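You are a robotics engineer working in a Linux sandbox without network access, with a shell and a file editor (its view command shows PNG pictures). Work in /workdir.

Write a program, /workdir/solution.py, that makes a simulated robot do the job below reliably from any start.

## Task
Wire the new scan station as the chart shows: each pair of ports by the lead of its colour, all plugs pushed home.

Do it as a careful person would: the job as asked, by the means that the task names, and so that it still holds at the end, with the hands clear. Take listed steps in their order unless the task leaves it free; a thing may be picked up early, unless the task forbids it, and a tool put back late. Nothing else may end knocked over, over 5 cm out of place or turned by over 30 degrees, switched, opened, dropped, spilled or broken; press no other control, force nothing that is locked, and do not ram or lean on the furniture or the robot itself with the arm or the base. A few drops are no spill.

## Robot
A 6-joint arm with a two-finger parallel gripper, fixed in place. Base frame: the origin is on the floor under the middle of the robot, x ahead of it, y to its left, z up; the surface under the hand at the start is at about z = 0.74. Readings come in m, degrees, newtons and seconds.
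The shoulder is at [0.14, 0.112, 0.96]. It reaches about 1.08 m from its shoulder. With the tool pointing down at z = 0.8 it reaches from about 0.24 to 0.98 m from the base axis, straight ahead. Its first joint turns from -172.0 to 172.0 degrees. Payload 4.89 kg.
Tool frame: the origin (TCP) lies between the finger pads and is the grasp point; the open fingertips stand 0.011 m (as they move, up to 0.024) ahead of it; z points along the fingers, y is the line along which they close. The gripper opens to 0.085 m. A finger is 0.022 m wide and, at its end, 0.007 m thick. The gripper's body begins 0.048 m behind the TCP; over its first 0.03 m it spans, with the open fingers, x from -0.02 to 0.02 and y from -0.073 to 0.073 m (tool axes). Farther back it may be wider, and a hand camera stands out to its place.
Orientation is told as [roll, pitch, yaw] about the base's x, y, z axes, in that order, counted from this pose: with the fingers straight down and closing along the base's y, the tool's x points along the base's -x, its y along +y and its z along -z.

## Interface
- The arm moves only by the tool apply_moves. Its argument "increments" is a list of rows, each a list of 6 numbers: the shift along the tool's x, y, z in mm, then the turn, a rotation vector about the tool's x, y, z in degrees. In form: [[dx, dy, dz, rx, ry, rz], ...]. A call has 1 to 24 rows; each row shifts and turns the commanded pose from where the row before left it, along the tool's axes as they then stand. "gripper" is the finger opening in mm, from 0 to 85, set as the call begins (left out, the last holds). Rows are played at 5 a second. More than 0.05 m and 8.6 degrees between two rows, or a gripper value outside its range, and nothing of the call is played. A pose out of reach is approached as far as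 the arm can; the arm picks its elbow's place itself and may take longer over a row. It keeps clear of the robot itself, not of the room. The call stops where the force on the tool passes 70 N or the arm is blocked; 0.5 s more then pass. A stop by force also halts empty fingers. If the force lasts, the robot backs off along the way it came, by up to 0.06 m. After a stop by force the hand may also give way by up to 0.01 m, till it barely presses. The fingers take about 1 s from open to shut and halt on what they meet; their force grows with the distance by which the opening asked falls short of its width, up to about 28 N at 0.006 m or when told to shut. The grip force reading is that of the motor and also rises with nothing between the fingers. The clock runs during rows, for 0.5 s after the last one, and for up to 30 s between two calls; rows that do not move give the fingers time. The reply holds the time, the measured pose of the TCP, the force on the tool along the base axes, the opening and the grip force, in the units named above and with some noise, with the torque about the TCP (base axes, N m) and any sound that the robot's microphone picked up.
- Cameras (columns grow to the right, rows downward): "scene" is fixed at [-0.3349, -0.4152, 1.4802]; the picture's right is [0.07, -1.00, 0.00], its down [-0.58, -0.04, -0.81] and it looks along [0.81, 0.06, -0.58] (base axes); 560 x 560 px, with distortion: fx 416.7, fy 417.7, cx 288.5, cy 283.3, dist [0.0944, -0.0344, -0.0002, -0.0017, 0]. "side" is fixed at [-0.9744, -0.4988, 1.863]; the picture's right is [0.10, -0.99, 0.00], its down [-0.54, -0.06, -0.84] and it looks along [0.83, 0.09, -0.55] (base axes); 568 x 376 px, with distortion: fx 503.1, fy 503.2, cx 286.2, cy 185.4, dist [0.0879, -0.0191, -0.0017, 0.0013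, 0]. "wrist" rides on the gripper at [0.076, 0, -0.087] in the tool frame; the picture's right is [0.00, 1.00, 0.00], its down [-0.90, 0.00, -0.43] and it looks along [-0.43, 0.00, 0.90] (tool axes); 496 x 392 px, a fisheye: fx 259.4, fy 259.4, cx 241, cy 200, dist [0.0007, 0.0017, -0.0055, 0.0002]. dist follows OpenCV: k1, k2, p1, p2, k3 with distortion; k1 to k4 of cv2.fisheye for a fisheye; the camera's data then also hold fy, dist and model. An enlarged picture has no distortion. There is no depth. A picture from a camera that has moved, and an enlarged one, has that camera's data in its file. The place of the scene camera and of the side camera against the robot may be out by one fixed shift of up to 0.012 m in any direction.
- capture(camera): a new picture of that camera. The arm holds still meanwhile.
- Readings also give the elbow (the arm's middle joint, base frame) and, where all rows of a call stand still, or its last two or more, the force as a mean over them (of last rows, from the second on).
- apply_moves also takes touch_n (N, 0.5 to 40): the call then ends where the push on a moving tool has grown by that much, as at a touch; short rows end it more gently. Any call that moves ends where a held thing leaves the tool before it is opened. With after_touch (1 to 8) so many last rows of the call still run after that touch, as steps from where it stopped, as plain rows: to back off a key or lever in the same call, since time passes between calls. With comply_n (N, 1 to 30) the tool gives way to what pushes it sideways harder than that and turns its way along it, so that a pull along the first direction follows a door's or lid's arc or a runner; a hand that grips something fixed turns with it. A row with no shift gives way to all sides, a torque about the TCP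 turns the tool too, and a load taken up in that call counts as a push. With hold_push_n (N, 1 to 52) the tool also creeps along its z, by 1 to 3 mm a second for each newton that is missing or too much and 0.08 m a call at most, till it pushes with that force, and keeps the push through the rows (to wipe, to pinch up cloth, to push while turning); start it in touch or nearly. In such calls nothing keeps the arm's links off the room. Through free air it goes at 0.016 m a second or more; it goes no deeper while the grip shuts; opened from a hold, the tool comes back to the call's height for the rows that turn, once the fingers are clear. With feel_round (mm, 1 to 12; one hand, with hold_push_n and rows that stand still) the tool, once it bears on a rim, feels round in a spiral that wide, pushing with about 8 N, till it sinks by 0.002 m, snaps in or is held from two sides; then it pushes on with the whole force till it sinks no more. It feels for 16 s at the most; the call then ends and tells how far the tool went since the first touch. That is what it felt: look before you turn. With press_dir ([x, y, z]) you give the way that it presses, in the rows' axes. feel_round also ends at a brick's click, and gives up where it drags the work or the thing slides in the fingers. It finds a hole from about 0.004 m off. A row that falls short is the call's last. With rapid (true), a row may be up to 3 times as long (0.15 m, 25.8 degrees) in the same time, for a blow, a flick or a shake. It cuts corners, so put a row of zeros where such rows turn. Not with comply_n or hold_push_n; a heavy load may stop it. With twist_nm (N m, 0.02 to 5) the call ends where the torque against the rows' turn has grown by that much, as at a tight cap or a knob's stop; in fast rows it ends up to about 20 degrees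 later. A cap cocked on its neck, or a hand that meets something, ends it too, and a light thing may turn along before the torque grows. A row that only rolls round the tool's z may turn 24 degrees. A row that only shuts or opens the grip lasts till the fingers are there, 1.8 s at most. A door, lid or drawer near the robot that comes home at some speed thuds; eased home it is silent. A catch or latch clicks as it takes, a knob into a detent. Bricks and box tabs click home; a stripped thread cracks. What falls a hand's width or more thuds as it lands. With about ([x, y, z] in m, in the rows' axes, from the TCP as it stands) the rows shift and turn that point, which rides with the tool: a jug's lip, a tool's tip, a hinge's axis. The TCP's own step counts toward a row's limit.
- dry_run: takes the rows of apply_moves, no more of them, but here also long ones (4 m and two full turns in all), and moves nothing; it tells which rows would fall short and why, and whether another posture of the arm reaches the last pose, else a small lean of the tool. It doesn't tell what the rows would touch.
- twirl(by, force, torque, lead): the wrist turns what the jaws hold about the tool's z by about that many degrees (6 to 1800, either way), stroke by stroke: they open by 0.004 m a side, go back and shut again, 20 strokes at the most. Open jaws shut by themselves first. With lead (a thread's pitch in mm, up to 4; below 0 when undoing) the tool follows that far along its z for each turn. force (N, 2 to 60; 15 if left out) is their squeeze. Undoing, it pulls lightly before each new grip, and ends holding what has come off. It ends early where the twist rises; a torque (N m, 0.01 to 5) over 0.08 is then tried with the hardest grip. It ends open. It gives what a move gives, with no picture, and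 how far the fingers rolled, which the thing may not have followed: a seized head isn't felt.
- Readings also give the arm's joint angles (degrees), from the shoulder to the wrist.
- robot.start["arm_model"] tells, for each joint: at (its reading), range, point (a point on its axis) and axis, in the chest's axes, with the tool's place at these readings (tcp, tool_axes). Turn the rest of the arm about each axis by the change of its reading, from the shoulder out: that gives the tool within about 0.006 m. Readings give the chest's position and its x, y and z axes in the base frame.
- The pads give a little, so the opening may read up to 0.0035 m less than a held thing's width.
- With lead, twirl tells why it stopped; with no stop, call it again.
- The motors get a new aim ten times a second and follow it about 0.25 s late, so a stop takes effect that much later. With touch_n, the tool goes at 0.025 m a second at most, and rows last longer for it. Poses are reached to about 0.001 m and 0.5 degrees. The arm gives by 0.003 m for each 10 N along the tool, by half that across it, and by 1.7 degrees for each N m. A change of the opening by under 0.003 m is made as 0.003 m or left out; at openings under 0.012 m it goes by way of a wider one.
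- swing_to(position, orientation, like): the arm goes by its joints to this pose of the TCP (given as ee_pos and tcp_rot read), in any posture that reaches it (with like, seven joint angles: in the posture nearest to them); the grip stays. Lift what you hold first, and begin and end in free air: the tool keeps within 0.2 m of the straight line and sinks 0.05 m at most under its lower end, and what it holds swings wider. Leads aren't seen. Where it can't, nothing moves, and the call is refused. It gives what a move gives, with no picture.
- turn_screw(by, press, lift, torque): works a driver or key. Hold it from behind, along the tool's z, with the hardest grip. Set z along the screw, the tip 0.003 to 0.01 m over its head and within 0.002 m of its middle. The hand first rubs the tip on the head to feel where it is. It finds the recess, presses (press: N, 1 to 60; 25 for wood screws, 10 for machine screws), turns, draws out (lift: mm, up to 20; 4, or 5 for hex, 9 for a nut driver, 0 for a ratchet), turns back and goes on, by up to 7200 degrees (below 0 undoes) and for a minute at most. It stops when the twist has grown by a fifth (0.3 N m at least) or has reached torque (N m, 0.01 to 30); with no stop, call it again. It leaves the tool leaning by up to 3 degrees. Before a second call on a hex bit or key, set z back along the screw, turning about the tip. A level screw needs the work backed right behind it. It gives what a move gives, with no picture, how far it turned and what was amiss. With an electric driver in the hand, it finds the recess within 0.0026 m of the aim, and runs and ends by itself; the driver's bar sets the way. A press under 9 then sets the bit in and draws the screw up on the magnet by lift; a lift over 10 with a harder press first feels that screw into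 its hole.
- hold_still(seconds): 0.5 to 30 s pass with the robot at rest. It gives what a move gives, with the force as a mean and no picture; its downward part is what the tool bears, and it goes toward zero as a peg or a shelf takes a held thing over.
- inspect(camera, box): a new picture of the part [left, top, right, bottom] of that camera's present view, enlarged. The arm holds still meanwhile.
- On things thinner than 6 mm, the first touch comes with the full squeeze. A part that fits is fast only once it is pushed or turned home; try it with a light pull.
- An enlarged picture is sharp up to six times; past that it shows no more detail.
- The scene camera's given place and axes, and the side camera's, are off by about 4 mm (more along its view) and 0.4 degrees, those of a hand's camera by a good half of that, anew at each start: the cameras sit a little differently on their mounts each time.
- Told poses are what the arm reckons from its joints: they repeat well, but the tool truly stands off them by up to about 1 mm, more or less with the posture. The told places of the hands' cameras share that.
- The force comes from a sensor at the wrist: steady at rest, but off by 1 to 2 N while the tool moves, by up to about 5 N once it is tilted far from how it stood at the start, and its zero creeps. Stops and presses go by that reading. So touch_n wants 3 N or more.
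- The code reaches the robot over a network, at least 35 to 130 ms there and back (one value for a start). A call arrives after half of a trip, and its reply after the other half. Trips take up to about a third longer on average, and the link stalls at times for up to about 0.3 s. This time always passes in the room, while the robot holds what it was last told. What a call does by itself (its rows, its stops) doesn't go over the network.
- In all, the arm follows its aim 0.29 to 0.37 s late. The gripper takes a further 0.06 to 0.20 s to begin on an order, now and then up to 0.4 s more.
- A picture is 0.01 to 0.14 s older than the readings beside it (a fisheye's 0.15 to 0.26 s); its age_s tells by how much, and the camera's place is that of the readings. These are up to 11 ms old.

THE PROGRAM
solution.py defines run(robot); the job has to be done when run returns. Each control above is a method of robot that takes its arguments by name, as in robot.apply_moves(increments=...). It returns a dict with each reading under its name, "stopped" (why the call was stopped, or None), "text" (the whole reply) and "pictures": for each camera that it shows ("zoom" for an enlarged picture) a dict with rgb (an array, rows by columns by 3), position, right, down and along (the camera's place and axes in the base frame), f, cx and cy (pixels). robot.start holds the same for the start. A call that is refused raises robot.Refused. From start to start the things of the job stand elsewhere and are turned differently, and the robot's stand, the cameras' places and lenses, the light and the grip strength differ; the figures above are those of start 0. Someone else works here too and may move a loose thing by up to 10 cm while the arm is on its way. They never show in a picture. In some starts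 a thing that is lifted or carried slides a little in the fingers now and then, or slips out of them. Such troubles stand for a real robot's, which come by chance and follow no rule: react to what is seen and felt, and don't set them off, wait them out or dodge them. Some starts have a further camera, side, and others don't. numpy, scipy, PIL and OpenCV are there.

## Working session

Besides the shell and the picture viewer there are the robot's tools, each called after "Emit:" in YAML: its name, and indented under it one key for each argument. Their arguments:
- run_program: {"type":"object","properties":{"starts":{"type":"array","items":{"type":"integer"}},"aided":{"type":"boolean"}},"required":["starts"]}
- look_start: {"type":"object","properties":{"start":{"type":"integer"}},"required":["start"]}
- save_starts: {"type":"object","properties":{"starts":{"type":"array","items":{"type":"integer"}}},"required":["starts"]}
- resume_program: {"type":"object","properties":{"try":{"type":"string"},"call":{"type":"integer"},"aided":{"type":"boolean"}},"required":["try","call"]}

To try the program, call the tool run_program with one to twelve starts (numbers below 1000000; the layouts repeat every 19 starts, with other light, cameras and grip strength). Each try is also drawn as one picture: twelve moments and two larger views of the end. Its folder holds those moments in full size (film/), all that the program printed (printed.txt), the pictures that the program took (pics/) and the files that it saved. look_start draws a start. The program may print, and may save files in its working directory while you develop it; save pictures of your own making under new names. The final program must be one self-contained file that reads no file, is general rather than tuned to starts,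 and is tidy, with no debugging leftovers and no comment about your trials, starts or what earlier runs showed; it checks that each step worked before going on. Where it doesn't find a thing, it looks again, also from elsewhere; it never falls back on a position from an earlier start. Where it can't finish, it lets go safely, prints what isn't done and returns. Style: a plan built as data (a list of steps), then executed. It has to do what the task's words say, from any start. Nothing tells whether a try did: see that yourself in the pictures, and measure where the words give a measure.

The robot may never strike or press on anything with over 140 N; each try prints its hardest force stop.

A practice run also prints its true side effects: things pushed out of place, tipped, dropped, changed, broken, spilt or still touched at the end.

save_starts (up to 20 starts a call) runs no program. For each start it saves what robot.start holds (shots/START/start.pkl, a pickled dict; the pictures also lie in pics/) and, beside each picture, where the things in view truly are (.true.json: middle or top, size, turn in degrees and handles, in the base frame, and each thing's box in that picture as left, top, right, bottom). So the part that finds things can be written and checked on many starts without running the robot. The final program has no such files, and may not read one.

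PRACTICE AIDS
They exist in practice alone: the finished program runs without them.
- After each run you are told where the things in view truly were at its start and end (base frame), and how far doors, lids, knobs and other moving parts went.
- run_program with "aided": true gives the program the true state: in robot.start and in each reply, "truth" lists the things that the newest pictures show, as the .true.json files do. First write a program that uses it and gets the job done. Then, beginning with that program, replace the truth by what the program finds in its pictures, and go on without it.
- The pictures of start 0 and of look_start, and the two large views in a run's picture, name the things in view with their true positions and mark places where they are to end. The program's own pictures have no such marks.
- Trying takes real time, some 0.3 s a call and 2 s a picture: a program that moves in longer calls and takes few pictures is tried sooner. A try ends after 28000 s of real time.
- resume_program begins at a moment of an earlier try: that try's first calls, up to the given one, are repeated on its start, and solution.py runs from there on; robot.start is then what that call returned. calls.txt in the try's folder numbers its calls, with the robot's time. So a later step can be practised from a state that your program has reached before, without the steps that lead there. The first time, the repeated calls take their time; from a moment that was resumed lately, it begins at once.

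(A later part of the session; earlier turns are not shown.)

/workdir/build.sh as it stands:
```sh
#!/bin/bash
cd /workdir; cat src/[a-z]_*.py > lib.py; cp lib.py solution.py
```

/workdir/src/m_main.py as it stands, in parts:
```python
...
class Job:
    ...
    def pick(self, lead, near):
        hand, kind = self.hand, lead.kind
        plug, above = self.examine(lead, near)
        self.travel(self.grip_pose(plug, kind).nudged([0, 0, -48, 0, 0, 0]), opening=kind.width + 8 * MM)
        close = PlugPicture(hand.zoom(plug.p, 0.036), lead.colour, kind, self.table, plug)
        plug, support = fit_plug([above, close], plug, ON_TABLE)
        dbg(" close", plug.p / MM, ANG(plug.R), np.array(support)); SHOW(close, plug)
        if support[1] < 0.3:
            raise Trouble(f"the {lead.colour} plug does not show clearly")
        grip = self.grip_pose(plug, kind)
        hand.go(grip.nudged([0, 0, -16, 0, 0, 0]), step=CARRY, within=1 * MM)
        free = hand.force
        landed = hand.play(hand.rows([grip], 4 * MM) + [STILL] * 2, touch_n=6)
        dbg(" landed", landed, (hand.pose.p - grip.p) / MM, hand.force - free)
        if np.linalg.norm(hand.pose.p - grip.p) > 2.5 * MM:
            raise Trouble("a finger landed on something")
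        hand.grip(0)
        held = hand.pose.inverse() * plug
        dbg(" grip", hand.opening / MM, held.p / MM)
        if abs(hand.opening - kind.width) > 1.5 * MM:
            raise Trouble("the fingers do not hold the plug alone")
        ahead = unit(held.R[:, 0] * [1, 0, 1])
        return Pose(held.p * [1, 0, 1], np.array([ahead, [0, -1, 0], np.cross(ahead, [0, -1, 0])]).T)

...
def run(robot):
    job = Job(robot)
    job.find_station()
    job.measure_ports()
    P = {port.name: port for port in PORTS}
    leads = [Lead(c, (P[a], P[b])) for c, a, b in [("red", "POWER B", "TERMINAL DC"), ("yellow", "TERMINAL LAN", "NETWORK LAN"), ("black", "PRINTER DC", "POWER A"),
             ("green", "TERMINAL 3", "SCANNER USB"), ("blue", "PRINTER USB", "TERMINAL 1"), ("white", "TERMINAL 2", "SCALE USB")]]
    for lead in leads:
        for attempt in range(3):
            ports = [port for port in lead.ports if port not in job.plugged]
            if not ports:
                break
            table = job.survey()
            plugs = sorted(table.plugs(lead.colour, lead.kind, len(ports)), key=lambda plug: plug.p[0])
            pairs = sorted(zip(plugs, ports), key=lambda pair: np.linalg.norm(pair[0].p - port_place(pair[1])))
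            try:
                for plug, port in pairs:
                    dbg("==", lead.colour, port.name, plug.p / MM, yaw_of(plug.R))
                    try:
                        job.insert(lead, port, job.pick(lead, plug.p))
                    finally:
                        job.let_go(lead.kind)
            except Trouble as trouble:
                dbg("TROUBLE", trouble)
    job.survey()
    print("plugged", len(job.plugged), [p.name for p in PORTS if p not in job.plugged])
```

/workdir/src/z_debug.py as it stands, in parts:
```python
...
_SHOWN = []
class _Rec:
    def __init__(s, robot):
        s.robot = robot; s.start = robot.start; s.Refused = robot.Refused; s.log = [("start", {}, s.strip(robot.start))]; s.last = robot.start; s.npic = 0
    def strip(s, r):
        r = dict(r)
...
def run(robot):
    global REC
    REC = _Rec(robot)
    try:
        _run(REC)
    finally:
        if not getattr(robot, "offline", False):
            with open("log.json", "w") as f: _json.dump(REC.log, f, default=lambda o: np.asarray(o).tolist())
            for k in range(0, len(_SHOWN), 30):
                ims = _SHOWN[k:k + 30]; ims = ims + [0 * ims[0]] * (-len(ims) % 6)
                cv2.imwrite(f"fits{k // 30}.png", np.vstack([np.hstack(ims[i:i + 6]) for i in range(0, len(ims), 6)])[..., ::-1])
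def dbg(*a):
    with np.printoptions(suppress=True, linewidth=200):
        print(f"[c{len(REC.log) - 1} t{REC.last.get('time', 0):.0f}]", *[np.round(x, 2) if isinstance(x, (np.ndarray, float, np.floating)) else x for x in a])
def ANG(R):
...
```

View /workdir/runs/006_start0/film.png

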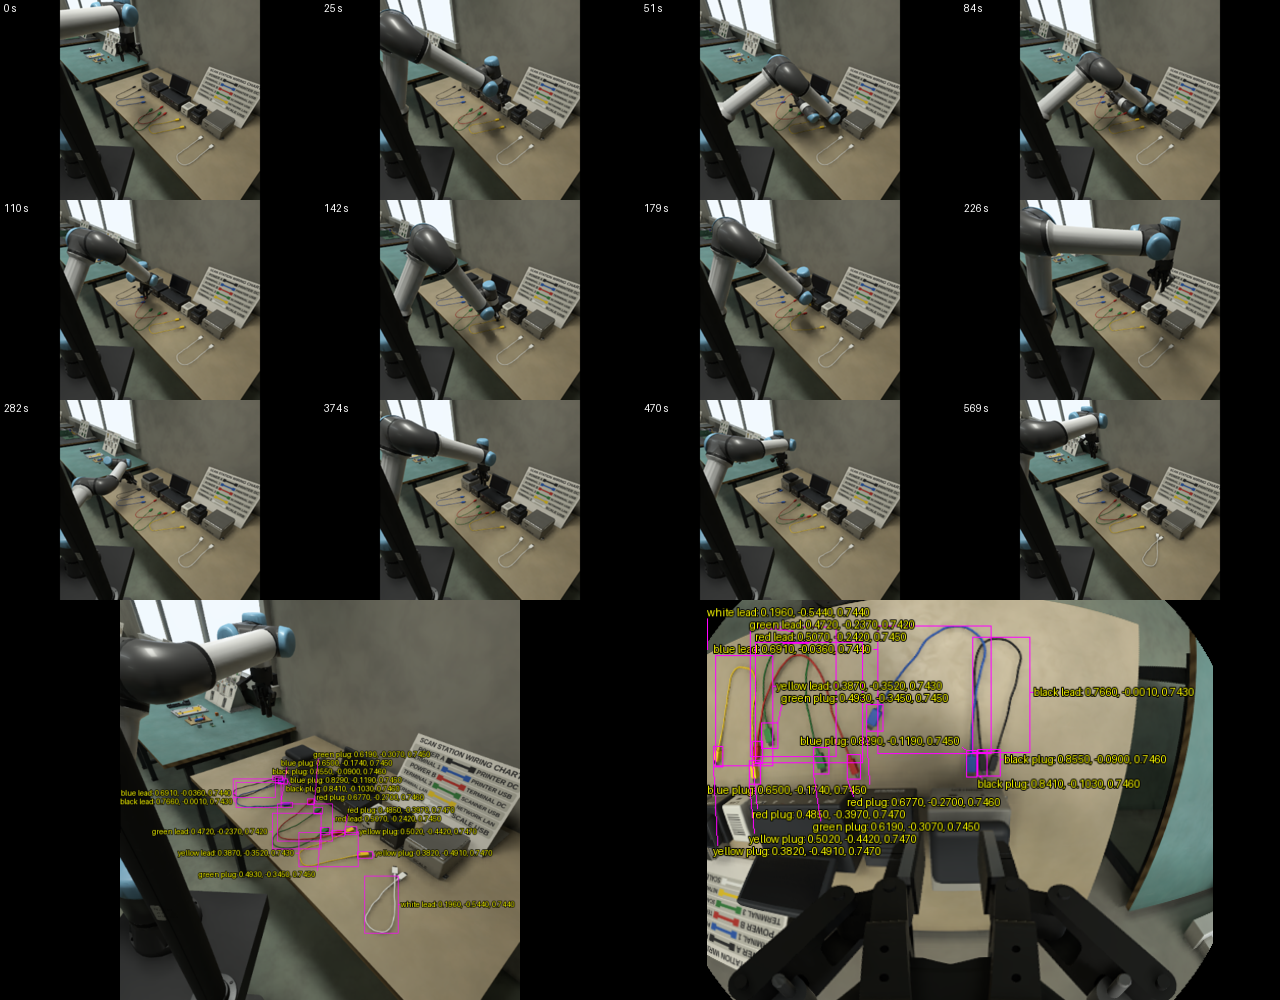

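```bash
cd /workdir && ls runs/006_start0/pics | wc -l; ls runs/006_start0/pics | tr '\n' ' ' | head -c 2500; echo; ls -la runs/006_start0 runs/006_start0/film; du -sh runs/006_start0; df -h . | tail -1
```

```text
240
000_scene.json 000_scene.png 000_side.json 000_side.png 000_wrist.json 000_wrist.png 002_wrist.json 002_wrist.png 005_zoom.json 005_zoom.png 007_zoom.json 007_zoom.png 009_zoom.json 009_zoom.png 012_zoom.json 012_zoom.png 014_zoom.json 014_zoom.png 016_zoom.json 016_zoom.png 019_zoom.json 019_zoom.png 021_zoom.json 021_zoom.png 024_zoom.json 024_zoom.png 026_zoom.json 026_zoom.png 029_zoom.json 029_zoom.png 031_zoom.json 031_zoom.png 034_zoom.json 034_zoom.png 036_zoom.json 036_zoom.png 042_zoom.json 042_zoom.png 049_zoom.json 049_zoom.png 051_zoom.json 051_zoom.png 054_zoom.json 054_zoom.png 056_zoom.json 056_zoom.png 059_zoom.json 059_zoom.png 066_zoom.json 066_zoom.png 073_zoom.json 073_zoom.png 075_zoom.json 075_zoom.png 078_zoom.json 078_zoom.png 080_zoom.json 080_zoom.png 083_zoom.json 083_zoom.png 089_zoom.json 089_zoom.png 099_zoom.json 099_zoom.png 101_zoom.json 101_zoom.png 103_zoom.json 103_zoom.png 106_zoom.json 106_zoom.png 108_zoom.json 108_zoom.png 114_zoom.json 114_zoom.png 123_zoom.json 123_zoom.png 125_zoom.json 125_zoom.png 127_zoom.json 127_zoom.png 130_zoom.json 130_zoom.png 132_zoom.json 132_zoom.png 138_zoom.json 138_zoom.png 145_zoom.json 145_zoom.png 147_zoom.json 147_zoom.png 149_zoom.json 149_zoom.png 152_zoom.json 152_zoom.png 154_zoom.json 154_zoom.png 159_zoom.json 159_zoom.png 169_zoom.json 169_zoom.png 172_zoom.json 172_zoom.png 174_zoom.json 174_zoom.png 176_zoom.json 176_zoom.png 178_zoom.json 178_zoom.png 184_zoom.json 184_zoom.png 190_zoom.json 190_zoom.png 192_zoom.json 192_zoom.png 194_zoom.json 194_zoom.png 196_zoom.json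 196_zoom.png 199_zoom.json 199_zoom.png 204_zoom.json 204_zoom.png 216_zoom.json 216_zoom.png 218_zoom.json 218_zoom.png 220_zoom.json 220_zoom.png 223_zoom.json 223_zoom.png 227_zoom.json 227_zoom.png 229_zoom.json 229_zoom.png 231_zoom.json 231_zoom.png 233_zoom.json 233_zoom.png 236_zoom.json 236_zoom.png 241_zoom.json 241_zoom.png 247_zoom.json 247_zoom.png 249_zoom.json 249_zoom.png 251_zoom.json 251_zoom.png 253_zoom.json 253_zoom.png 255_zoom.json 255_zoom.png 261_zoom.json 261_zoom.png 266_zoom.json 266_zoom.png 268_zoom.json 268_zoom.png 270_zoom.json 270_zoom.png 273_zoom.json 273_zoom.png 275_zoom.json 275_zoom.png 280_zoom.json 280_zoom.png 287_zoom.json 287_zoom.png 289_zoom.json 289_zoom.png 291_zoom.json 291_zoom.png 293_zoom.json 293_zoom.png 295_zoom.json 295_zoom.png 300_zoom.json 300_zoom.png 306_zoom.json 306_zoom.png 308_zoom.json 308_zoom.png 310_zoom.json 310_zoom.png 312_zoom.j
runs/006_start0:
total 1176
drwxr-xr-x  4 agent agent    4096 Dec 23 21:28 .
drwxr-xr-x 10 agent agent    4096 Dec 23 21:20 ..
-rw-r--r--  1 agent agent    7827 Jan  1  1970 calls.txt
drwxr-xr-x  2 agent agent    4096 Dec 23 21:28 film
-rw-r--r--  1 agent agent 1112174 Jan  1  1970 film.png
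drwxr-xr-x  2 agent agent   12288 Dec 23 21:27 pics
-rw-r--r--  1 agent agent   10451 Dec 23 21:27 printed.txt
-rw-r--r--  1 agent agent   43656 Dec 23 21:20 solution.py

runs/006_start0/film:
total 2140
drwxr-xr-x 2 agent agent   4096 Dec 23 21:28 .
drwxr-xr-x 4 agent agent   4096 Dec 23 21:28 ..
-rw-r--r-- 1 agent agent 185690 Jan  1  1970 00_0s.png
-rw-r--r-- 1 agent agent 177450 Jan  1  1970 01_25s.png
-rw-r--r-- 1 agent agent 180693 Jan  1  1970 02_51s.png
-rw-r--r-- 1 agent agent 181343 Jan  1  1970 03_84s.png
-rw-r--r-- 1 agent agent 177424 Jan  1  1970 04_110s.png
-rw-r--r-- 1 agent agent 177654 Jan  1  1970 05_142s.png
-rw-r--r-- 1 agent agent 176334 Jan  1  1970 06_179s.png
-rw-r--r-- 1 agent agent 178110 Jan  1  1970 07_226s.png
-rw-r--r-- 1 agent agent 180852 Jan  1  1970 08_282s.png
-rw-r--r-- 1 agent agent 175527 Jan  1  1970 09_374s.png
-rw-r--r-- 1 agent agent 177698 Jan  1  1970 10_470s.png
-rw-r--r-- 1 agent agent 182856 Jan  1  1970 11_569s.png
46M	runs/006_start0
/dev/vda        252G  1.6G   80G   2% /
```

```bash
cd /workdir && cat > solution.py <<'EOF'
import os, numpy as np, cv2
from PIL import Image
def run(robot):
    print(os.getcwd(), os.listdir('.'))
    r = robot.capture(camera='wrist')
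    print(os.listdir('.'), os.path.isdir('pics') and os.listdir('pics'))
    os.makedirs('pics', exist_ok=True)
    for d in ('', 'pics/'):
        open(d + 'a.txt', 'w').write('x'); open(d + 'b.json', 'w').write('{}'); np.save(d + 'c.npy', np.zeros(3))
        Image.fromarray(np.zeros((9, 9, 3), np.uint8)).save(d + 'd.png')
    r = robot.dry_run(increments=[[-900, 0, 0, 0, 0, 0]])
    print({k: v for k, v in r.items() if k != 'pictures'})
EOF
```

```text
(no output)
```

Emit:
run_program:
  starts: [0]

```text
start 0: the program ran to its end; ended at 0 s after 2 calls; force stops 0; side effects: none; picture: runs/007_start0/film.png
truly, at the start (base frame, m): black lead middle [0.766, 0.007, 0.743]; black plug middle [0.89, -0.04, 0.746], turned -128.0 degrees; black plug middle [0.841, -0.103, 0.746], turned -128.0 degrees; blue lead middle [0.649, -0.04, 0.742]; blue plug middle [0.726, -0.149, 0.745], turned -162.0 degrees; blue plug middle [0.65, -0.173, 0.745], turned -162.0 degrees; red lead middle [0.467, -0.255, 0.745]; red plug middle [0.591, -0.331, 0.746], turned -129.0 degrees; red plug middle [0.514, -0.364, 0.746], turned -130.0 degrees; green lead middle [0.42, -0.225, 0.742]; green plug middle [0.551, -0.25, 0.745], turned -119.0 degrees; green plug middle [0.514, -0.321, 0.745], turned -118.0 degrees; yellow lead middle [0.374, -0.353, 0.743]; yellow plug middle [0.453, -0.458, 0.747], turned -159.0 degrees; yellow plug middle [0.382, -0.491, 0.747], turned -162.0 degrees; white lead middle [0.186, -0.532, 0.742]
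truly, at the end (base frame, m): black lead middle [0.766, 0.007, 0.743]; black plug middle [0.89, -0.04, 0.746], turned -128.0 degrees; black plug middle [0.841, -0.103, 0.746], turned -128.0 degrees; blue lead middle [0.649, -0.04, 0.742]; blue plug middle [0.726, -0.149, 0.745], turned -162.0 degrees; blue plug middle [0.65, -0.173, 0.745], turned -162.0 degrees; red lead middle [0.467, -0.255, 0.745]; red plug middle [0.591, -0.331, 0.746], turned -129.0 degrees; red plug middle [0.514, -0.364, 0.746], turned -130.0 degrees; green lead middle [0.42, -0.225, 0.742]; green plug middle [0.551, -0.25, 0.745], turned -119.0 degrees; green plug middle [0.514, -0.321, 0.745], turned -118.0 degrees; yellow lead middle [0.374, -0.353, 0.743]; yellow plug middle [0.453, -0.458, 0.747], turned -159.0 degrees; yellow plug middle [0.382, -0.491, 0.747], turned -162.0 degrees; white lead middle [0.186, -0.532, 0.742]
/workdir/runs/007_start0 ['.link', 'solution.py', 'printed.txt', 'pics']
['.link', 'solution.py', 'printed.txt', 'pics'] ['000_scene.png', '000_wrist.json', '000_scene.json', '001_wrist.json', '001_wrist.png', '000_wrist.png', '000_side.json', '000_side.png']
{'stopped': None, 'text': 'would fall short: row 1 (row 1: joint 3 at its end (1 is at the shoulder); short by 0.564 m and 0.0 degrees; no clear posture reaches the last pose from here)', 'would fall short': 'row 1 (row 1: joint 3 at its end (1 is at the shoulder); short by 0.564 m and 0.0 degrees; no clear posture reaches the last pose from here)'}
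```

```bash
cd /workdir && ls runs/007*/ runs/007*/pics
```

```text
runs/007_start0/:
a.txt
b.json
c.npy
calls.txt
d.png
film
film.png
pics
printed.txt
solution.py

runs/007_start0/pics:
000_scene.json
000_scene.png
000_side.json
000_side.png
000_wrist.json
000_wrist.png
001_wrist.json
001_wrist.png
a.txt
b.json
c.npy
d.png
```

```bash
cd /workdir && python3 - <<'EOF'
s=open('src/z_debug.py').read()
s=s.replace('if not getattr(robot, "offline", False):','if getattr(robot, "offline", False) is not True:')
s=s.replace('''            for k in range(0, len(_SHOWN), 30):
                ims = _SHOWN[k:k + 30]; ims = ims + [0 * ims[0]] * (-len(ims) % 6)
                cv2.imwrite(f"fits{k // 30}.png", np.vstack([np.hstack(ims[i:i + 6]) for i in range(0, len(ims), 6)])[..., ::-1])''','''            SAVE_SHOWN("")
def SAVE_SHOWN(prefix):
    for k in range(0, len(_SHOWN), 24):
        ims = _SHOWN[k:k + 24]; ims = ims + [0 * ims[0]] * (-len(ims) % 6)
        cv2.imwrite(f"{prefix}fits{k // 24}.png", np.vstack([np.hstack(ims[i:i + 6]) for i in range(0, len(ims), 6)])[..., ::-1])''')
s=s.replace("t{REC.last.get('time', 0):.0f}]","t{REC.time:.0f}]").replace("s.npic = 0","s.npic = 0; s.time = 0").replace("s.last = r\n","s.last = r; s.time = r.get('time', s.time)\n")
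open('src/z_debug.py','w').write(s)
s=open('src/m_main.py').read()
s=s.replace("np.array([ahead, [0, -1, 0], np.cross(ahead, [0, -1, 0])]).T","np.array([ahead, [0, 1, 0], np.cross(ahead, [0, 1, 0])]).T")
s=s.replace('''                dbg("TROUBLE", trouble)
''','''                dbg("TROUBLE", trouble)
                if "stopped" in str(trouble) or "reach" in str(trouble):
                    return
''')
open('src/m_main.py','w').write(s)
EOF
cat > rp.py <<'EOF'
"""offline replay of a recorded try: python3 rp.py RUN_DIR"""
import glob,json,sys,numpy as np
from PIL import Image
def load(d):
    log=json.load(open(d+'/log.json'))
    fs=sorted(glob.glob(d+'/pics/[0-9]*.png'),key=lambda f:int(f.split('/')[-1].split('_')[0])); first=[f for f in fs if '/000_' in f]; rest=[f for f in fs if '/000_' not in f]
    k=0
    for i,(name,kw,r) in enumerate(log):
        for c,p in (r.get('pictures') or {}).items():
            if i==0:
                ff=[f for f in first if c in f.split('/')[-1]]; p['file']=ff[0] if ff else None
            else:
                p['file']=rest[k] if k<len(rest) else None; k+=1
    return log
def fill(r):
    r=dict(r)
    if r.get('pictures'): r['pictures']={c:dict(p,rgb=np.array(Image.open(p['file']).convert('RGB'))) for c,p in r['pictures'].items()}
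    return r
class Diverged(BaseException): pass
class Fake:
    offline=True
    class Refused(Exception): pass
    def __init__(s,d): s.log=load(d); s.i=0; s.start=fill(s.log[0][2])
    def __getattr__(s,name):
        def call(**kw):
            s.i+=1
            if s.i>=len(s.log) or s.log[s.i][0]!=name: raise Diverged(f'call {s.i}: {name} vs {s.log[s.i][0] if s.i<len(s.log) else None}')
            return fill(s.log[s.i][2])
        return call
def picfile(d,call):
    log=load(d); return list(log[call][2]['pictures'].values())[0]['file']
if __name__=='__main__':
    import lib
    try: lib.run(Fake(sys.argv[1]))
    except Diverged as e: print('DIVERGED',e)
    lib.SAVE_SHOWN('tmp/')
EOF
./build.sh
```

```text
(no output)
```

Emit:
run_program:
  starts: [0,14]

```text
start 0: the program ran to its end; ended at 507 s after 338 calls; force stops 0; side effects: none; picture: runs/008_start0/film.png
truly, at the start (base frame, m): black lead middle [0.766, 0.007, 0.743]; black plug middle [0.89, -0.04, 0.746], turned -128.0 degrees; black plug middle [0.841, -0.103, 0.746], turned -128.0 degrees; blue lead middle [0.649, -0.04, 0.742]; blue plug middle [0.726, -0.149, 0.745], turned -162.0 degrees; blue plug middle [0.65, -0.173, 0.745], turned -162.0 degrees; red lead middle [0.467, -0.255, 0.745]; red plug middle [0.591, -0.331, 0.746], turned -129.0 degrees; red plug middle [0.514, -0.364, 0.746], turned -130.0 degrees; green lead middle [0.42, -0.225, 0.742]; green plug middle [0.551, -0.25, 0.745], turned -119.0 degrees; green plug middle [0.514, -0.321, 0.745], turned -118.0 degrees; yellow lead middle [0.374, -0.353, 0.743]; yellow plug middle [0.453, -0.458, 0.747], turned -159.0 degrees; yellow plug middle [0.382, -0.491, 0.747], turned -162.0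 degrees; white lead middle [0.186, -0.532, 0.742]
truly, at the end (base frame, m): black lead middle [0.766, -0.029, 0.752]; black plug middle [0.863, -0.128, 0.781], turned -135.0 degrees; black plug middle [0.841, -0.104, 0.746], turned -120.0 degrees; blue lead middle [0.66, -0.174, 0.759]; blue plug middle [0.827, -0.163, 0.78], turned -135.0 degrees; blue plug middle [0.645, -0.344, 0.78], turned -137.0 degrees; red lead middle [0.599, -0.234, 0.768]; red plug middle [0.728, -0.258, 0.78], turned -135.0 degrees; red plug middle [0.675, -0.316, 0.779], turned -135.0 degrees; green lead middle [0.433, -0.394, 0.757]; green plug middle [0.585, -0.405, 0.78], turned -135.0 degrees; green plug middle [0.43, -0.558, 0.779], turned -142.0 degrees; yellow lead middle [0.434, -0.382, 0.754]; yellow plug middle [0.557, -0.436, 0.779], turned -135.0 degrees; yellow plug middle [0.497, -0.495, 0.78], turned -135.0 degrees; white lead middle [0.472, -0.363, 0.767]
  0.3] [0.95] moved [-0.59  1.72 -2.37]
[c278 t413]  close [461.53 -80.29   4.12] [86.5 -6.3 -1.6] [0.92 0.65]
[c280 t417]  landed True [0.52 0.53 0.04] [-0.42  0.42 -0.1 ]
[c281 t419]  grip 18.0 [-1.61  0.43 24.28]
[c283 t420]  held [ 1.96 -0.57  0.71] [ 0.6 -0.6  0. ] [0.6] tip [0.45 1.82 1.15]
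[c285 t423]  held [-1.78  0.03 -0.7 ] [-0.1  1.  -0. ] [0.73] tip [-0.01 -1.79 -1.11]
[c285 t423]  port True [-0.33  0.    0.35]
[c286 t425]  at [ 0.03 -3.06 -0.18]
[c287 t427]  push [0.07 3.32 0.16] [-0.84 -4.95  0.6 ] False
[c288 t428]  push [-0.25  5.53  0.11] [ -1.75 -12.52   3.6 ] False
[c289 t430]  push [-0.18  6.4   0.09] [ -3.99 -24.68   3.6 ] False
[c290 t432]  push [-0.25  8.4  -0.36] [ -3.78 -29.42   3.9 ] False
[c291 t434]  ease [-0.09  8.78 -0.06] [-1.92  9.68 -3.  ]
[c293 t435]  held [-0.04 -0.07 -0.01] [0.1 0.2 0. ] [0.79] tip [ 0.04 -0.04 -0.08]
[c293 t435]  port True [-0.33  0.    0.2 ]
[c295 t439]  at [-0.09 -3.05  0.35]
[c296 t441]  push [0.2  3.97 0.39] [-0.98 -6.37  1.3 ] False
[c297 t442]  push [-0.23  5.5   0.48] [ -2.38 -14.57   2.2 ] False
[c298 t444]  push [-0.26  6.92  0.32] [ -4.35 -25.6    6.  ] False
[c299 t446]  push [-0.09  8.93 -0.13] [ -3.   -29.07   5.4 ] False
[c300 t447]  ease [-0.28  8.92  0.06] [-0.43  6.93 -2.1 ]
[c302 t449]  held [-0.09  0.1   0.05] [-0.1  0.2  0. ] [0.79] tip [-0.06 -0.09 -0.05]
[c302 t449]  port True [-0.48  0.    0.22]
[c305 t454]  at [-0.54 -3.64 -0.52]
[c306 t456]  push [-0.13  3.68  0.63] [-0.77 -5.59  2.3 ] False
[c307 t458]  push [-0.13  5.49  0.12] [ -0.9  -13.79   3.3 ] False
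[c308 t459]  push [-0.09  8.8   0.01] [ -0.33 -19.59   3.3 ] False
[c309 t461]  push [ 0.02 10.69 -0.89] [ -2.08 -28.29   4.2 ] True
[c310 t463]  ease [-0.08 10.18 -0.6 ] [ 1.19  7.71 -2.2 ]
[c312 t466] == white TERMINAL 2 [381.  -76.    5.5] 90.0
[c314 t468]  spots white [0.76]
[c314 t468]  above [376.97 -62.85   4.37] [49.  -2.1 -0.8] [0.9] moved [-4.03 13.15 -1.13]
[c316 t472]  close [376.87 -62.94   5.83] [49.8 -2.3  4.7] [0.92 0.7 ]
[c319 t476]  landed True [-0.73 -0.3   0.44] [0.35 0.07 0.1 ]
[c320 t478]  grip 18.0 [-2.48 -0.86 22.75]
[c322 t480]  held [ 0.19 -0.5   0.01] [0.8 0.1 0. ] [0.15] tip [ 0.25  0.03 -0.01]
[c324 t485]  held [ 0.12 -0.38  0.04] [0.6 0.2 0. ] [0.24] tip [ 0.13  0.12 -0.06]
[c324 t485]  port True [-0.21  0.    0.36]
[c327 t489]  at [ 0.15 -4.03 -1.59]
[c328 t492]  push [-0.23  0.24 -0.85] [  0.44 -10.75   3.1 ] True
[c329 t493]  ease [-0.1   0.25 -0.84] [ 0.92 -1.48  2.3 ]
plugged 11 ['POWER A']

start 14: the program ran to its end; ended at 588 s after 379 calls; force stops 0; side effects: none; picture: runs/008_start14/film.png
truly, at the start (base frame, m): black lead middle [0.799, -0.118, 0.743]; black plug middle [0.907, -0.197, 0.746], turned -144.0 degrees; black plug middle [0.842, -0.244, 0.746], turned -144.0 degrees; blue lead middle [0.653, -0.229, 0.742]; blue plug middle [0.774, -0.283, 0.745], turned -132.0 degrees; blue plug middle [0.721, -0.343, 0.745], turned -130.0 degrees; red lead middle [0.672, -0.316, 0.743]; red plug middle [0.788, -0.378, 0.746], turned -135.0 degrees; red plug middle [0.732, -0.435, 0.746], turned -134.0 degrees; green lead middle [0.568, -0.337, 0.742]; green plug middle [0.668, -0.426, 0.745], turned -149.0 degrees; green plug middle [0.6, -0.467, 0.745], turned -149.0 degrees; yellow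 lead middle [0.458, -0.483, 0.743]; yellow plug middle [0.528, -0.599, 0.747], turned -166.0 degrees; yellow plug middle [0.45, -0.618, 0.747], turned -166.0 degrees; white lead middle [0.286, -0.691, 0.742]
truly, at the end (base frame, m): black lead middle [0.785, -0.246, 0.757]; black plug middle [0.933, -0.268, 0.78], turned -135.0 degrees; black plug middle [0.832, -0.37, 0.779], turned -134.0 degrees; blue lead middle [0.745, -0.318, 0.762]; blue plug middle [0.691, -0.461, 0.749], turned -167.0 degrees; blue plug middle [0.895, -0.305, 0.779], turned -127.0 degrees; red lead middle [0.687, -0.337, 0.756]; red plug middle [0.8, -0.4, 0.779], turned -135.0 degrees; red plug middle [0.745, -0.456, 0.78], turned -135.0 degrees; green lead middle [0.496, -0.54, 0.759]; green plug middle [0.655, -0.545, 0.778], turned -134.0 degrees; green plug middle [0.499, -0.701, 0.78], turned -135.0 degrees; yellow lead middle [0.498, -0.529, 0.757]; yellow plug middle [0.627, -0.576, 0.78], turned -135.0 degrees; yellow plug middle [0.568, -0.636, 0.78], turned -135.0 degrees; white lead middle [0.497, -0.583, 0.768]
0.57 -0.9 ]
[c315 t485]  held [-1.54 -0.1  -0.51] [-0.   0.8  0.1] [0.46] tip [ 0.12 -1.54 -0.85]
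[c315 t485]  port True [-0.4   0.   -0.18]
[c318 t490]  at [-0.61 -3.47 -0.04]
[c319 t492]  push [-0.33  4.59 -0.54] [-0.14 -0.57 -0.8 ] False
[c320 t494]  push [-0.47  5.84 -1.36] [ -0.35 -11.1    1.  ] False
[c321 t495]  push [-0.3   6.82 -3.05] [  0.08 -23.26   0.9 ] False
[c322 t497]  push [-0.52  9.07 -4.86] [  1.08 -28.35  -1.3 ] False
[c323 t499]  ease [-0.49  6.08 -0.94] [-0.57 -0.14 -0.8 ]
[c326 t504] TROUBLE the blue plug does not go into TERMINAL 1
[c332 t513]  spots white [0.97, 0.96]
[c332 t513] == white SCALE USB [410.  -40.    5.5] 105.0
[c334 t515]  spots white [0.97, 0.92]
[c334 t515]  above [411.09 -39.5    4.67] [105.7  -6.8   0.9] [0.97] moved [ 1.09  0.5  -0.83]
[c336 t518]  close [411.1  -39.96   5.74] [105.3   0.6  -0.3] [0.99 0.69]
[c338 t522]  landed True [ 0.11  0.41 -0.08] [ 0.35 -0.07  0.1 ]
[c339 t524]  grip 18.0 [-2.51  0.12 22.41]
[c341 t526]  held [-0.21  0.05 -0.28] [-0.2 -0.3  0.1] [0.46] tip [ 0.08 -0.19 -0.14]
[c343 t528]  held [0.04 0.17 0.06] [ 0.2 -0.1 -0.1] [0.78] tip [-0.24  0.04  0.1 ]
[c343 t528]  port True [-0.01  0.    0.28]
[c346 t532]  at [-0.05 -3.48 -0.23]
[c347 t534]  push [ 0.02  2.24 -0.14] [-0.49 -5.3  -0.5 ] False
[c348 t536]  push [ 0.1   4.91 -0.34] [ -1.69 -14.57   1.  ] False
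[c349 t538]  push [ 0.38  9.23 -0.44] [ -2.04 -15.49   1.4 ] True
[c350 t540]  push [ 0.33  9.2  -0.55] [ -3.1  -31.68   2.9 ] True
[c351 t542]  ease [-0.09  8.23 -0.27] [ 0.77  7.57 -1.9 ]
[c353 t546] == white TERMINAL 2 [334.  -61.    5.5] 105.0
[c355 t548]  spots white [0.94]
[c355 t548]  above [332.31 -59.74   4.05] [97.5 -2.9  0.1] [0.91] moved [-1.69  1.26 -1.45]
[c357 t550]  close [332.28 -59.75   4.3 ] [97.5 -2.6 -0. ] [0.93 0.61]
[c359 t554]  landed True [-0.06 -0.3  -0.11] [-0.42 -0.   -0.2 ]
[c360 t556]  grip 18.0 [-2.9  -0.03 23.72]
[c362 t558]  held [ 1.31  0.36 -0.02] [-0.5  2.   0. ] [0.69] tip [-0.35  1.3  -0.76]
[c364 t563]  held [-0.47  0.07  0.03] [ 0.3 -0.8 -0.1] [0.73] tip [-0.19 -0.47  0.34]
[c364 t563]  port True [-0.36  0.   -0.06]
[c366 t566]  at [ 0.04 -3.26 -0.53]
[c367 t568]  push [-0.17  3.8  -0.74] [ 0.   -4.95  2.  ] False
[c368 t570]  push [ 0.04  6.12 -0.56] [ -0.21 -12.8    3.8 ] False
[c369 t572]  push [-0.11 10.64 -0.66] [ -0.63 -15.2    3.9 ] True
[c370 t573]  push [-0.1  10.72 -0.74] [  1.71 -32.38   6.1 ] True
[c371 t575]  ease [-0.03  8.82 -0.64] [-0.5   8.27  0.1 ]
plugged 11 ['TERMINAL 1']
```

```bash
cd /workdir; cat runs/008_start0/printed.txt | cut -c1-130 | head -175
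```

```text
[c20 t26] station [ 624.53 -386.24  739.47] -135.08 fix [ 0.56  0.22 -3.8 ] [5, 4, 4, 6, 5, 6, 3, 2]
[c26 t34]  spots red [0.97, 0.94]
[c26 t34] == red POWER B [-14.  -62.    6.5] 97.5
[c28 t37]  spots red [0.95, 0.94]
[c28 t37]  above [-14.45 -61.7    7.26] [96.3 -1.6 -0.3] [1.] moved [-0.45  0.3   0.76]
[c30 t39]  close [-14.41 -61.61   6.27] [96.3 -0.9  0.5] [1. 1.]
[c32 t43]  landed True [ 0.16 -0.22  0.23] [-0.07 -0.21  0.  ]
[c33 t44]  grip 12.7 [-3.27 -0.04 22.02]
[c35 t46]  held [ 0.11 -0.73  0.07] [0.6 0.2 0. ] [0.92] tip [ 0.45  0.16 -0.02]
[c37 t49]  held [0.09 0.29 0.1 ] [-0.1  0.1 -0. ] [1.] tip [-0.25  0.09  0.08]
[c37 t49]  port True [0.03 0.   0.44]
[c40 t53]  at [-0.27 -1.83  0.3 ]
[c41 t55]  push [-0.4   4.04 -0.42] [-1.48 -5.31 -0.1 ] False
[c42 t57]  push [-0.64  6.66 -0.63] [ -0.33 -12.8    3.2 ] False
[c43 t59]  push [-0.72 10.93 -0.69] [  0.23 -15.2    1.5 ] True
[c44 t60]  push [-0.8  10.96 -0.77] [  1.31 -27.58   4.2 ] True
[c45 t62]  ease [-0.69 10.66 -0.53] [-2.2   8.27 -2.5 ]
[c47 t66] == red TERMINAL DC [ 63.  -94.    6.5] 97.5
[c49 t69]  spots red [0.98, 0.47]
[c49 t69]  above [ 68.38 -93.27   6.66] [68.4  2.5 -0.7] [1.] moved [5.38 0.73 0.16]
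[c51 t71]  close [ 68.36 -93.44   7.74] [68.5  3.7  0.5] [1. 1.]
[c53 t75]  landed True [-0.25 -1.    0.27] [-0.14 -0.42  0.2 ]
[c54 t77]  grip 12.7 [-4.15  0.15 21.86]
[c56 t79]  held [-0.02 -0.4  -0.14] [ 0.2 -0.1  0.1] [1.] tip [ 0.28 -0.13 -0.08]
[c58 t82]  held [-0.2  -0.12 -0.09] [-0.2  0.   0. ] [0.99] tip [ 0.21 -0.2  -0.1 ]
[c58 t82]  port True [0.1  0.   0.16]
[c61 t86]  at [-0.05 -3.07  0.43]
[c62 t88]  push [-0.21  2.86 -0.09] [-0.77 -4.31 -0.4 ] False
[c63 t90]  push [-0.35  5.58 -0.26] [ -0.13 -10.89  -0.1 ] False
[c64 t91]  push [-0.36 10.53 -0.06] [ -0.2  -10.82  -0.3 ] True
[c65 t93]  push [-0.3  10.56 -0.14] [ -0.24 -26.16   2.8 ] True
[c66 t95]  push [-0.31 10.86 -0.51] [  0.69 -33.73   3.5 ] True
[c67 t96]  ease [-0.22 10.15 -0.46] [-1.28  8.06 -3.8 ]
[c75 t108]  spots yellow [0.93, 0.89]
[c75 t108] == yellow TERMINAL LAN [172. -72.   7.] 67.5
[c77 t111]  spots yellow [0.99, 0.95]
[c77 t111]  above [173.41 -71.4    5.28] [66.6 -0.6  0.9] [0.97] moved [ 1.41  0.6  -1.72]
[c79 t114]  close [173.36 -71.44   6.39] [66.3 -1.9  0.3] [0.93 0.93]
[c81 t117]  landed True [-0.26  0.45  0.43] [-0.14 -0.28  0.1 ]
[c82 t119]  grip 16.0 [-2.63 -0.49 22.11]
[c84 t121]  held [ 0.49 -0.39 -0.08] [0.4 1.9 0. ] [1.] tip [ 0.4   0.38 -0.98]
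[c86 t123]  held [-0.01 -0.21  0.22] [ 0.1 -0.8  0. ] [0.98] tip [ 0.15 -0.02  0.59]
[c86 t123]  port True [-0.1   0.    0.31]
[c87 t125]  at [ 0.15 -3.09  0.1 ]
[c88 t127]  push [-0.2   3.91 -0.32] [-1.62 -3.75  0.4 ] False
[c89 t129]  push [-0.37  8.18 -0.38] [-1.19 -5.87  1.2 ] False
[c90 t130]  push [-0.41 10.33 -0.59] [ -2.03 -15.21   2.2 ] False
[c91 t132]  push [-0.23 14.19 -0.63] [  0.02 -16.4    2.6 ] True
[c92 t134]  push [-0.16 14.42 -1.05] [ -0.66 -30.41   5.3 ] True
[c93 t136]  ease [-0.27 14.02 -0.65] [-2.56  8.34 -2.5 ]
[c95 t139] == yellow NETWORK LAN [246. -99.   7.] 67.5
[c97 t142]  spots yellow [0.93]
[c97 t142]  above [246.06 -98.22   5.86] [63.5 -0.9  1.2] [0.95] moved [ 0.06  0.78 -1.14]
[c99 t144]  close [246.08 -98.3    6.62] [63.6 -0.8  1.4] [0.94 0.88]
[c101 t148]  landed True [0.13 0.29 0.32] [-0.14 -0.   -0.3 ]
[c102 t150]  grip 16.0 [-2.67 -0.12 21.65]
[c104 t152]  held [ 0.58 -0.27 -0.04] [0.1 0.8 0.1] [1.] tip [ 0.48  0.41 -0.4 ]
[c106 t154]  held [-0.02 -0.23 -0.05] [0.  0.3 0. ] [0.97] tip [ 0.21 -0.02 -0.21]
[c106 t154]  port True [-0.12  0.    0.39]
[c109 t158]  at [ 0.01 -3.35  0.69]
[c110 t160]  push [-0.43  4.74 -0.99] [ 0.   -2.55 -1.9 ] False
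[c111 t162]  push [-0.4   8.63 -1.11] [-0.63 -5.73 -1.6 ] False
[c112 t164]  push [-0.27 10.82 -1.25] [ -0.76 -14.64  -0.1 ] False
[c113 t166]  push [-0.2  14.92 -1.25] [ -0.83 -15.56   0.8 ] True
[c114 t167]  push [-0.06 15.12 -1.42] [ -1.44 -31.47   3.4 ] True
[c115 t169]  ease [-0.36 13.83 -1.28] [-0.44  8.34 -4.2 ]
[c123 t181]  spots black [0.91, 0.91]
[c123 t181] == black PRINTER DC [-432.   -56.     6.5] 97.5
[c125 t184]  spots black [0.92, 0.91]
[c125 t184]  above [-431.45  -55.91    6.06] [96.8 -2.3  0.6] [0.71] moved [ 0.55  0.09 -0.44]
[c127 t186]  close [-431.54  -54.31    4.07] [96.7 -2.7  2.1] [0.67 0.47]
[c129 t190]  landed True [-0.23  0.03  0.62] [-0.21 -0.21 -0.1 ]
[c130 t192]  grip 12.7 [-2.28  0.05 23.76]
[c132 t193]  held [ 0.51 -0.17  0.12] [ 0.3 -0.4  0. ] [0.28] tip [-0.01  0.5   0.3 ]
[c134 t196]  held [0.11 0.12 0.02] [-0.1 -0.1 -0. ] [0.43] tip [-0.07  0.11  0.05]
[c134 t196]  port True [0.   0.   0.28]
[c137 t200]  at [ 0.3  -3.47  0.5 ]
[c138 t202]  push [0.07 4.16 0.49] [-0.14 -2.26 -0.8 ] False
[c139 t204]  push [-0.7   7.11 -1.13] [-0.41 -8.06 -2.4 ] False
[c140 t205]  push [-0.72  8.43 -1.35] [  0.31 -17.54  -1.  ] False
[c141 t207]  push [-0.8  12.74 -1.55] [  0.88 -18.52  -1.3 ] True
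[c142 t209]  push [-0.77 12.85 -1.68] [  4.43 -34.36   1.  ] True
[c143 t211]  ease [-0.74 12.76 -1.33] [-3.83  8.9  -5.4 ]
[c145 t214] == black POWER A [-352.   -48.     6.5] 97.5
[c147 t216]  spots black [0.88, 0.47]
[c147 t216]  above [-350.87  -45.58    6.32] [104.5   0.3  -1.4] [0.46] moved [ 1.13  2.42 -0.18]
[c149 t219]  close [-351.16  -45.6     6.57] [104.9   3.8   1.4] [0.32 0.27]
[c151 t222] TROUBLE the black plug does not show clearly
[c157 t230]  spots black [0.89]
[c157 t230] == black POWER A [-351.   -46.     6.5] 105.0
[c159 t234]  spots black [0.88, 0.47]
[c159 t234]  above [-350.8   -45.69    6.43] [104.4   0.2  -1.5] [0.45] moved [ 0.2   0.31 -0.07]
[c161 t237]  close [-350.82  -45.67    5.27] [104.8  -5.2  -1.4] [0.51 0.25]
[c163 t240] TROUBLE the black plug does not show clearly
[c169 t248]  spots black [0.88]
[c169 t248] == black POWER A [-351.   -46.     6.5] 105.0
[c171 t253]  spots black [0.88, 0.48]
[c171 t253]  above [-350.85  -45.86    6.44] [104.6  -0.3  -0.9] [0.42] moved [ 0.15  0.14 -0.06]
[c173 t255]  close [-351.18  -44.44    5.11] [104.7   0.7  -0.3] [0.43 0.25]
[c175 t258] TROUBLE the black plug does not show clearly
[c181 t266]  spots green [0.96, 0.96]
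[c181 t266] == green TERMINAL 3 [ -42.  -148.     5.5] 105.0
[c183 t269]  spots green [0.97, 0.86]
[c183 t269]  above [ -43.05 -147.88    6.8 ] [106.1  -2.8  -0.4] [1.] moved [-1.05  0.12  1.3 ]
[c185 t272]  close [ -43.06 -147.75    5.43] [106.3  -1.    2.9] [1.   0.97]
[c187 t275]  landed True [ 0.65 -0.27 -0.05] [-0.21 -0.07  0.  ]
[c188 t277]  grip 18.0 [-3.35  0.5  22.62]
[c190 t279]  held [ 0.3  -0.49 -0.08] [0.4 1.4 0.2] [0.97] tip [ 0.25  0.39 -0.65]
[c192 t282]  held [-0.02 -0.17  0.16] [-0.2 -0.5 -0. ] [1.] tip [ 0.25 -0.02  0.37]
[c192 t282]  port True [-0.1   0.    0.16]
[c193 t284]  at [ 0.09 -3.01 -0.04]
[c194 t286]  push [0.08 3.48 0.04] [ 0.65 -7.57  1.2 ] False
[c195 t287]  push [-0.12  5.64 -0.03] [ -0.4  -14.28   2.8 ] False
[c196 t289]  push [ 0.1   9.74 -0.13] [ -0.12 -15.27   3.4 ] True
[c197 t291]  push [ 0.12  9.97 -0.61] [ -0.45 -31.18   7.3 ] True
[c198 t292]  ease [ 0.18  9.9  -0.48] [-1.28  7.92 -2.  ]
[c200 t296] == green SCANNER USB [  34.  -124.     5.5] 105.0
[c202 t298]  spots green [0.88]
[c202 t298]  above [ 58.79 -74.67   5.06] [103.6  -0.5  -1.4] [1.] moved [24.79 49.33 -0.44]
[c204 t301]  close [ 58.76 -74.8    5.65] [103.8  -0.3  -0.8] [1. 1.]
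[c206 t304]  landed False [-0.67  0.91  2.05] [-0.14 -0.42  1.2 ]
[c207 t306]  grip 18.0 [-1.56 -0.41 23.99]
[c209 t308]  held [ 2.64 -0.61  0.67] [0.4 0.6 0.1] [0.94] tip [-0.2   2.67  0.45]
[c211 t312]  held [ 0.15 -0.05 -0.05] [-0.3  0.2 -0.1] [0.97] tip [ 0.17  0.15 -0.14]
[c211 t312]  port True [-0.36  0.    0.44]
[c214 t316]  at [ 0.43 -2.35  0.21]
[c215 t318]  push [0.37 2.58 0.28] [-1.33 -9.12  2.6 ] False
[c216 t320]  push [ 0.27  8.66 -0.02] [-0.69 -8.34  2.3 ] True
[c217 t321]  push [0.01 9.2  0.04] [ -0.89 -20.3    7.2 ] True
[c218 t323]  push [-0.05  9.59 -0.41] [ -1.72 -35.29   9.  ] True
[c219 t325]  ease [ 0.08  7.6  -0.3 ] [-0.29  8.34 -0.1 ]
[c227 t337]  spots blue [0.92, 0.65]
[c227 t337] == blue PRINTER USB [-238.   -96.     5.5] 60.0
[c229 t339]  spots blue [0.71, 0.64]
[c229 t339]  above [-238.02  -95.39    4.74] [63.  -1.1  0.1] [1.] moved [-0.02  0.61 -0.76]
[c231 t342]  close [-237.95  -95.6     5.76] [63.   0.7  0. ] [1.  0.7]
[c233 t345]  landed True [0.33 0.61 0.21] [-0.07  0.07  0.1 ]
[c234 t347]  grip 18.0 [-2.1   0.12 22.73]
[c236 t349]  held [-0.4  -0.33 -0.15] [ 0.3 -0.1  0.2] [0.95] tip [-0.   -0.45 -0.1 ]
[c238 t351]  held [ 0.26 -0.06  0.12] [-0.3  0.2 -0. ] [1.] tip [0.19 0.26 0.02]
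[c238 t351]  port True [-0.03  0.    0.29]
[c241 t356]  at [-0.18 -3.26  0.08]
[c242 t358]  push [ 0.19  2.78 -0.16] [-1.19 -5.73 -0.5 ] False
[c243 t359]  push [-0.19  5.17 -0.47] [  0.44 -12.87   1.2 ] False
[c244 t361]  push [ 0.11 10.19 -0.47] [ -1.18 -13.93   0.5 ] True
[c245 t363]  push [ 0.11 10.2  -0.53] [  3.08 -27.93   2.7 ] True
[c246 t365]  ease [ 0.25 10.01 -0.35] [-2.63  7.   -3.2 ]
[c248 t368] == blue TERMINAL 1 [-167.  -132.     5.5] 60.0
[c250 t371]  spots blue [0.61]
[c250 t371]  above [-166.84 -131.62    4.79] [62.9 -1.3  0.2] [0.85] moved [ 0.16  0.38 -0.71]
[c252 t374]  close [-166.84 -131.91    6.12] [63.2  1.4  0.3] [0.85 0.89]
[c254 t377]  landed True [-0.16  0.29  0.26] [0.  0.  0.2]
[c255 t379]  grip 18.0 [-2.54 -0.32 22.79]
[c257 t381]  held [ 0.3  -0.26  0.03] [ 0.1 -0.7  0. ] [0.82] tip [0.34 0.17 0.3 ]
[c259 t384]  held [-0.22 -0.1   0.03] [-0.2 -0.3  0. ] [0.72] tip [ 0.17 -0.22  0.14]
[c259 t384]  port True [-0.22  0.    0.6 ]
[c261 t387]  at [-0.26 -3.09  0.05]
[c262 t389]  push [-0.81  2.66 -0.01] [-0.2  -6.86  1.1 ] False
[c263 t390]  push [-0.32  5.12 -0.32] [ -0.54 -14.71   2.2 ] False
[c264 t392]  push [-0.4   9.4  -0.27] [ -0.12 -17.11   2.8 ] True
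[c265 t394]  push [-0.42  9.52 -0.28] [  1.67 -30.47   5.8 ] True
[c266 t396]  ease [-0.33  8.19 -0.09] [-1.35  7.   -2.  ]
[c274 t408]  spots white [0.92, 0.91]
[c274 t408] == white SCALE USB [462.  -82.    5.5] 82.5
[c276 t410]  spots white [0.94, 0.91]
[c276 t410]  above [461.41 -80.28   3.13] [86.3 -2.5  0.3] [0.95] moved [-0.59  1.72 -2.37]
[c278 t413]  close [461.53 -80.29   4.12] [86.5 -6.3 -1.6] [0.92 0.65]
[c280 t417]  landed True [0.52 0.53 0.04] [-0.42  0.42 -0.1 ]
[c281 t419]  grip 18.0 [-1.61  0.43 24.28]
[c283 t420]  held [ 1.96 -0.57  0.71] [ 0.6 -0.6  0. ] [0.6] tip [0.45 1.82 1.15]
[c285 t423]  held [-1.78  0.03 -0.7 ] [-0.1  1.  -0. ] [0.73] tip [-0.01 -1.79 -1.11]
[c285 t423]  port True [-0.33  0.    0.35]
[c286 t425]  at [ 0.03 -3.06 -0.18]
[c287 t427]  push [0.07 3.32 0.16] [-0.84 -4.95  0.6 ] False
[c288 t428]  push [-0.25  5.53  0.11] [ -1.75 -12.52   3.6 ] False
```

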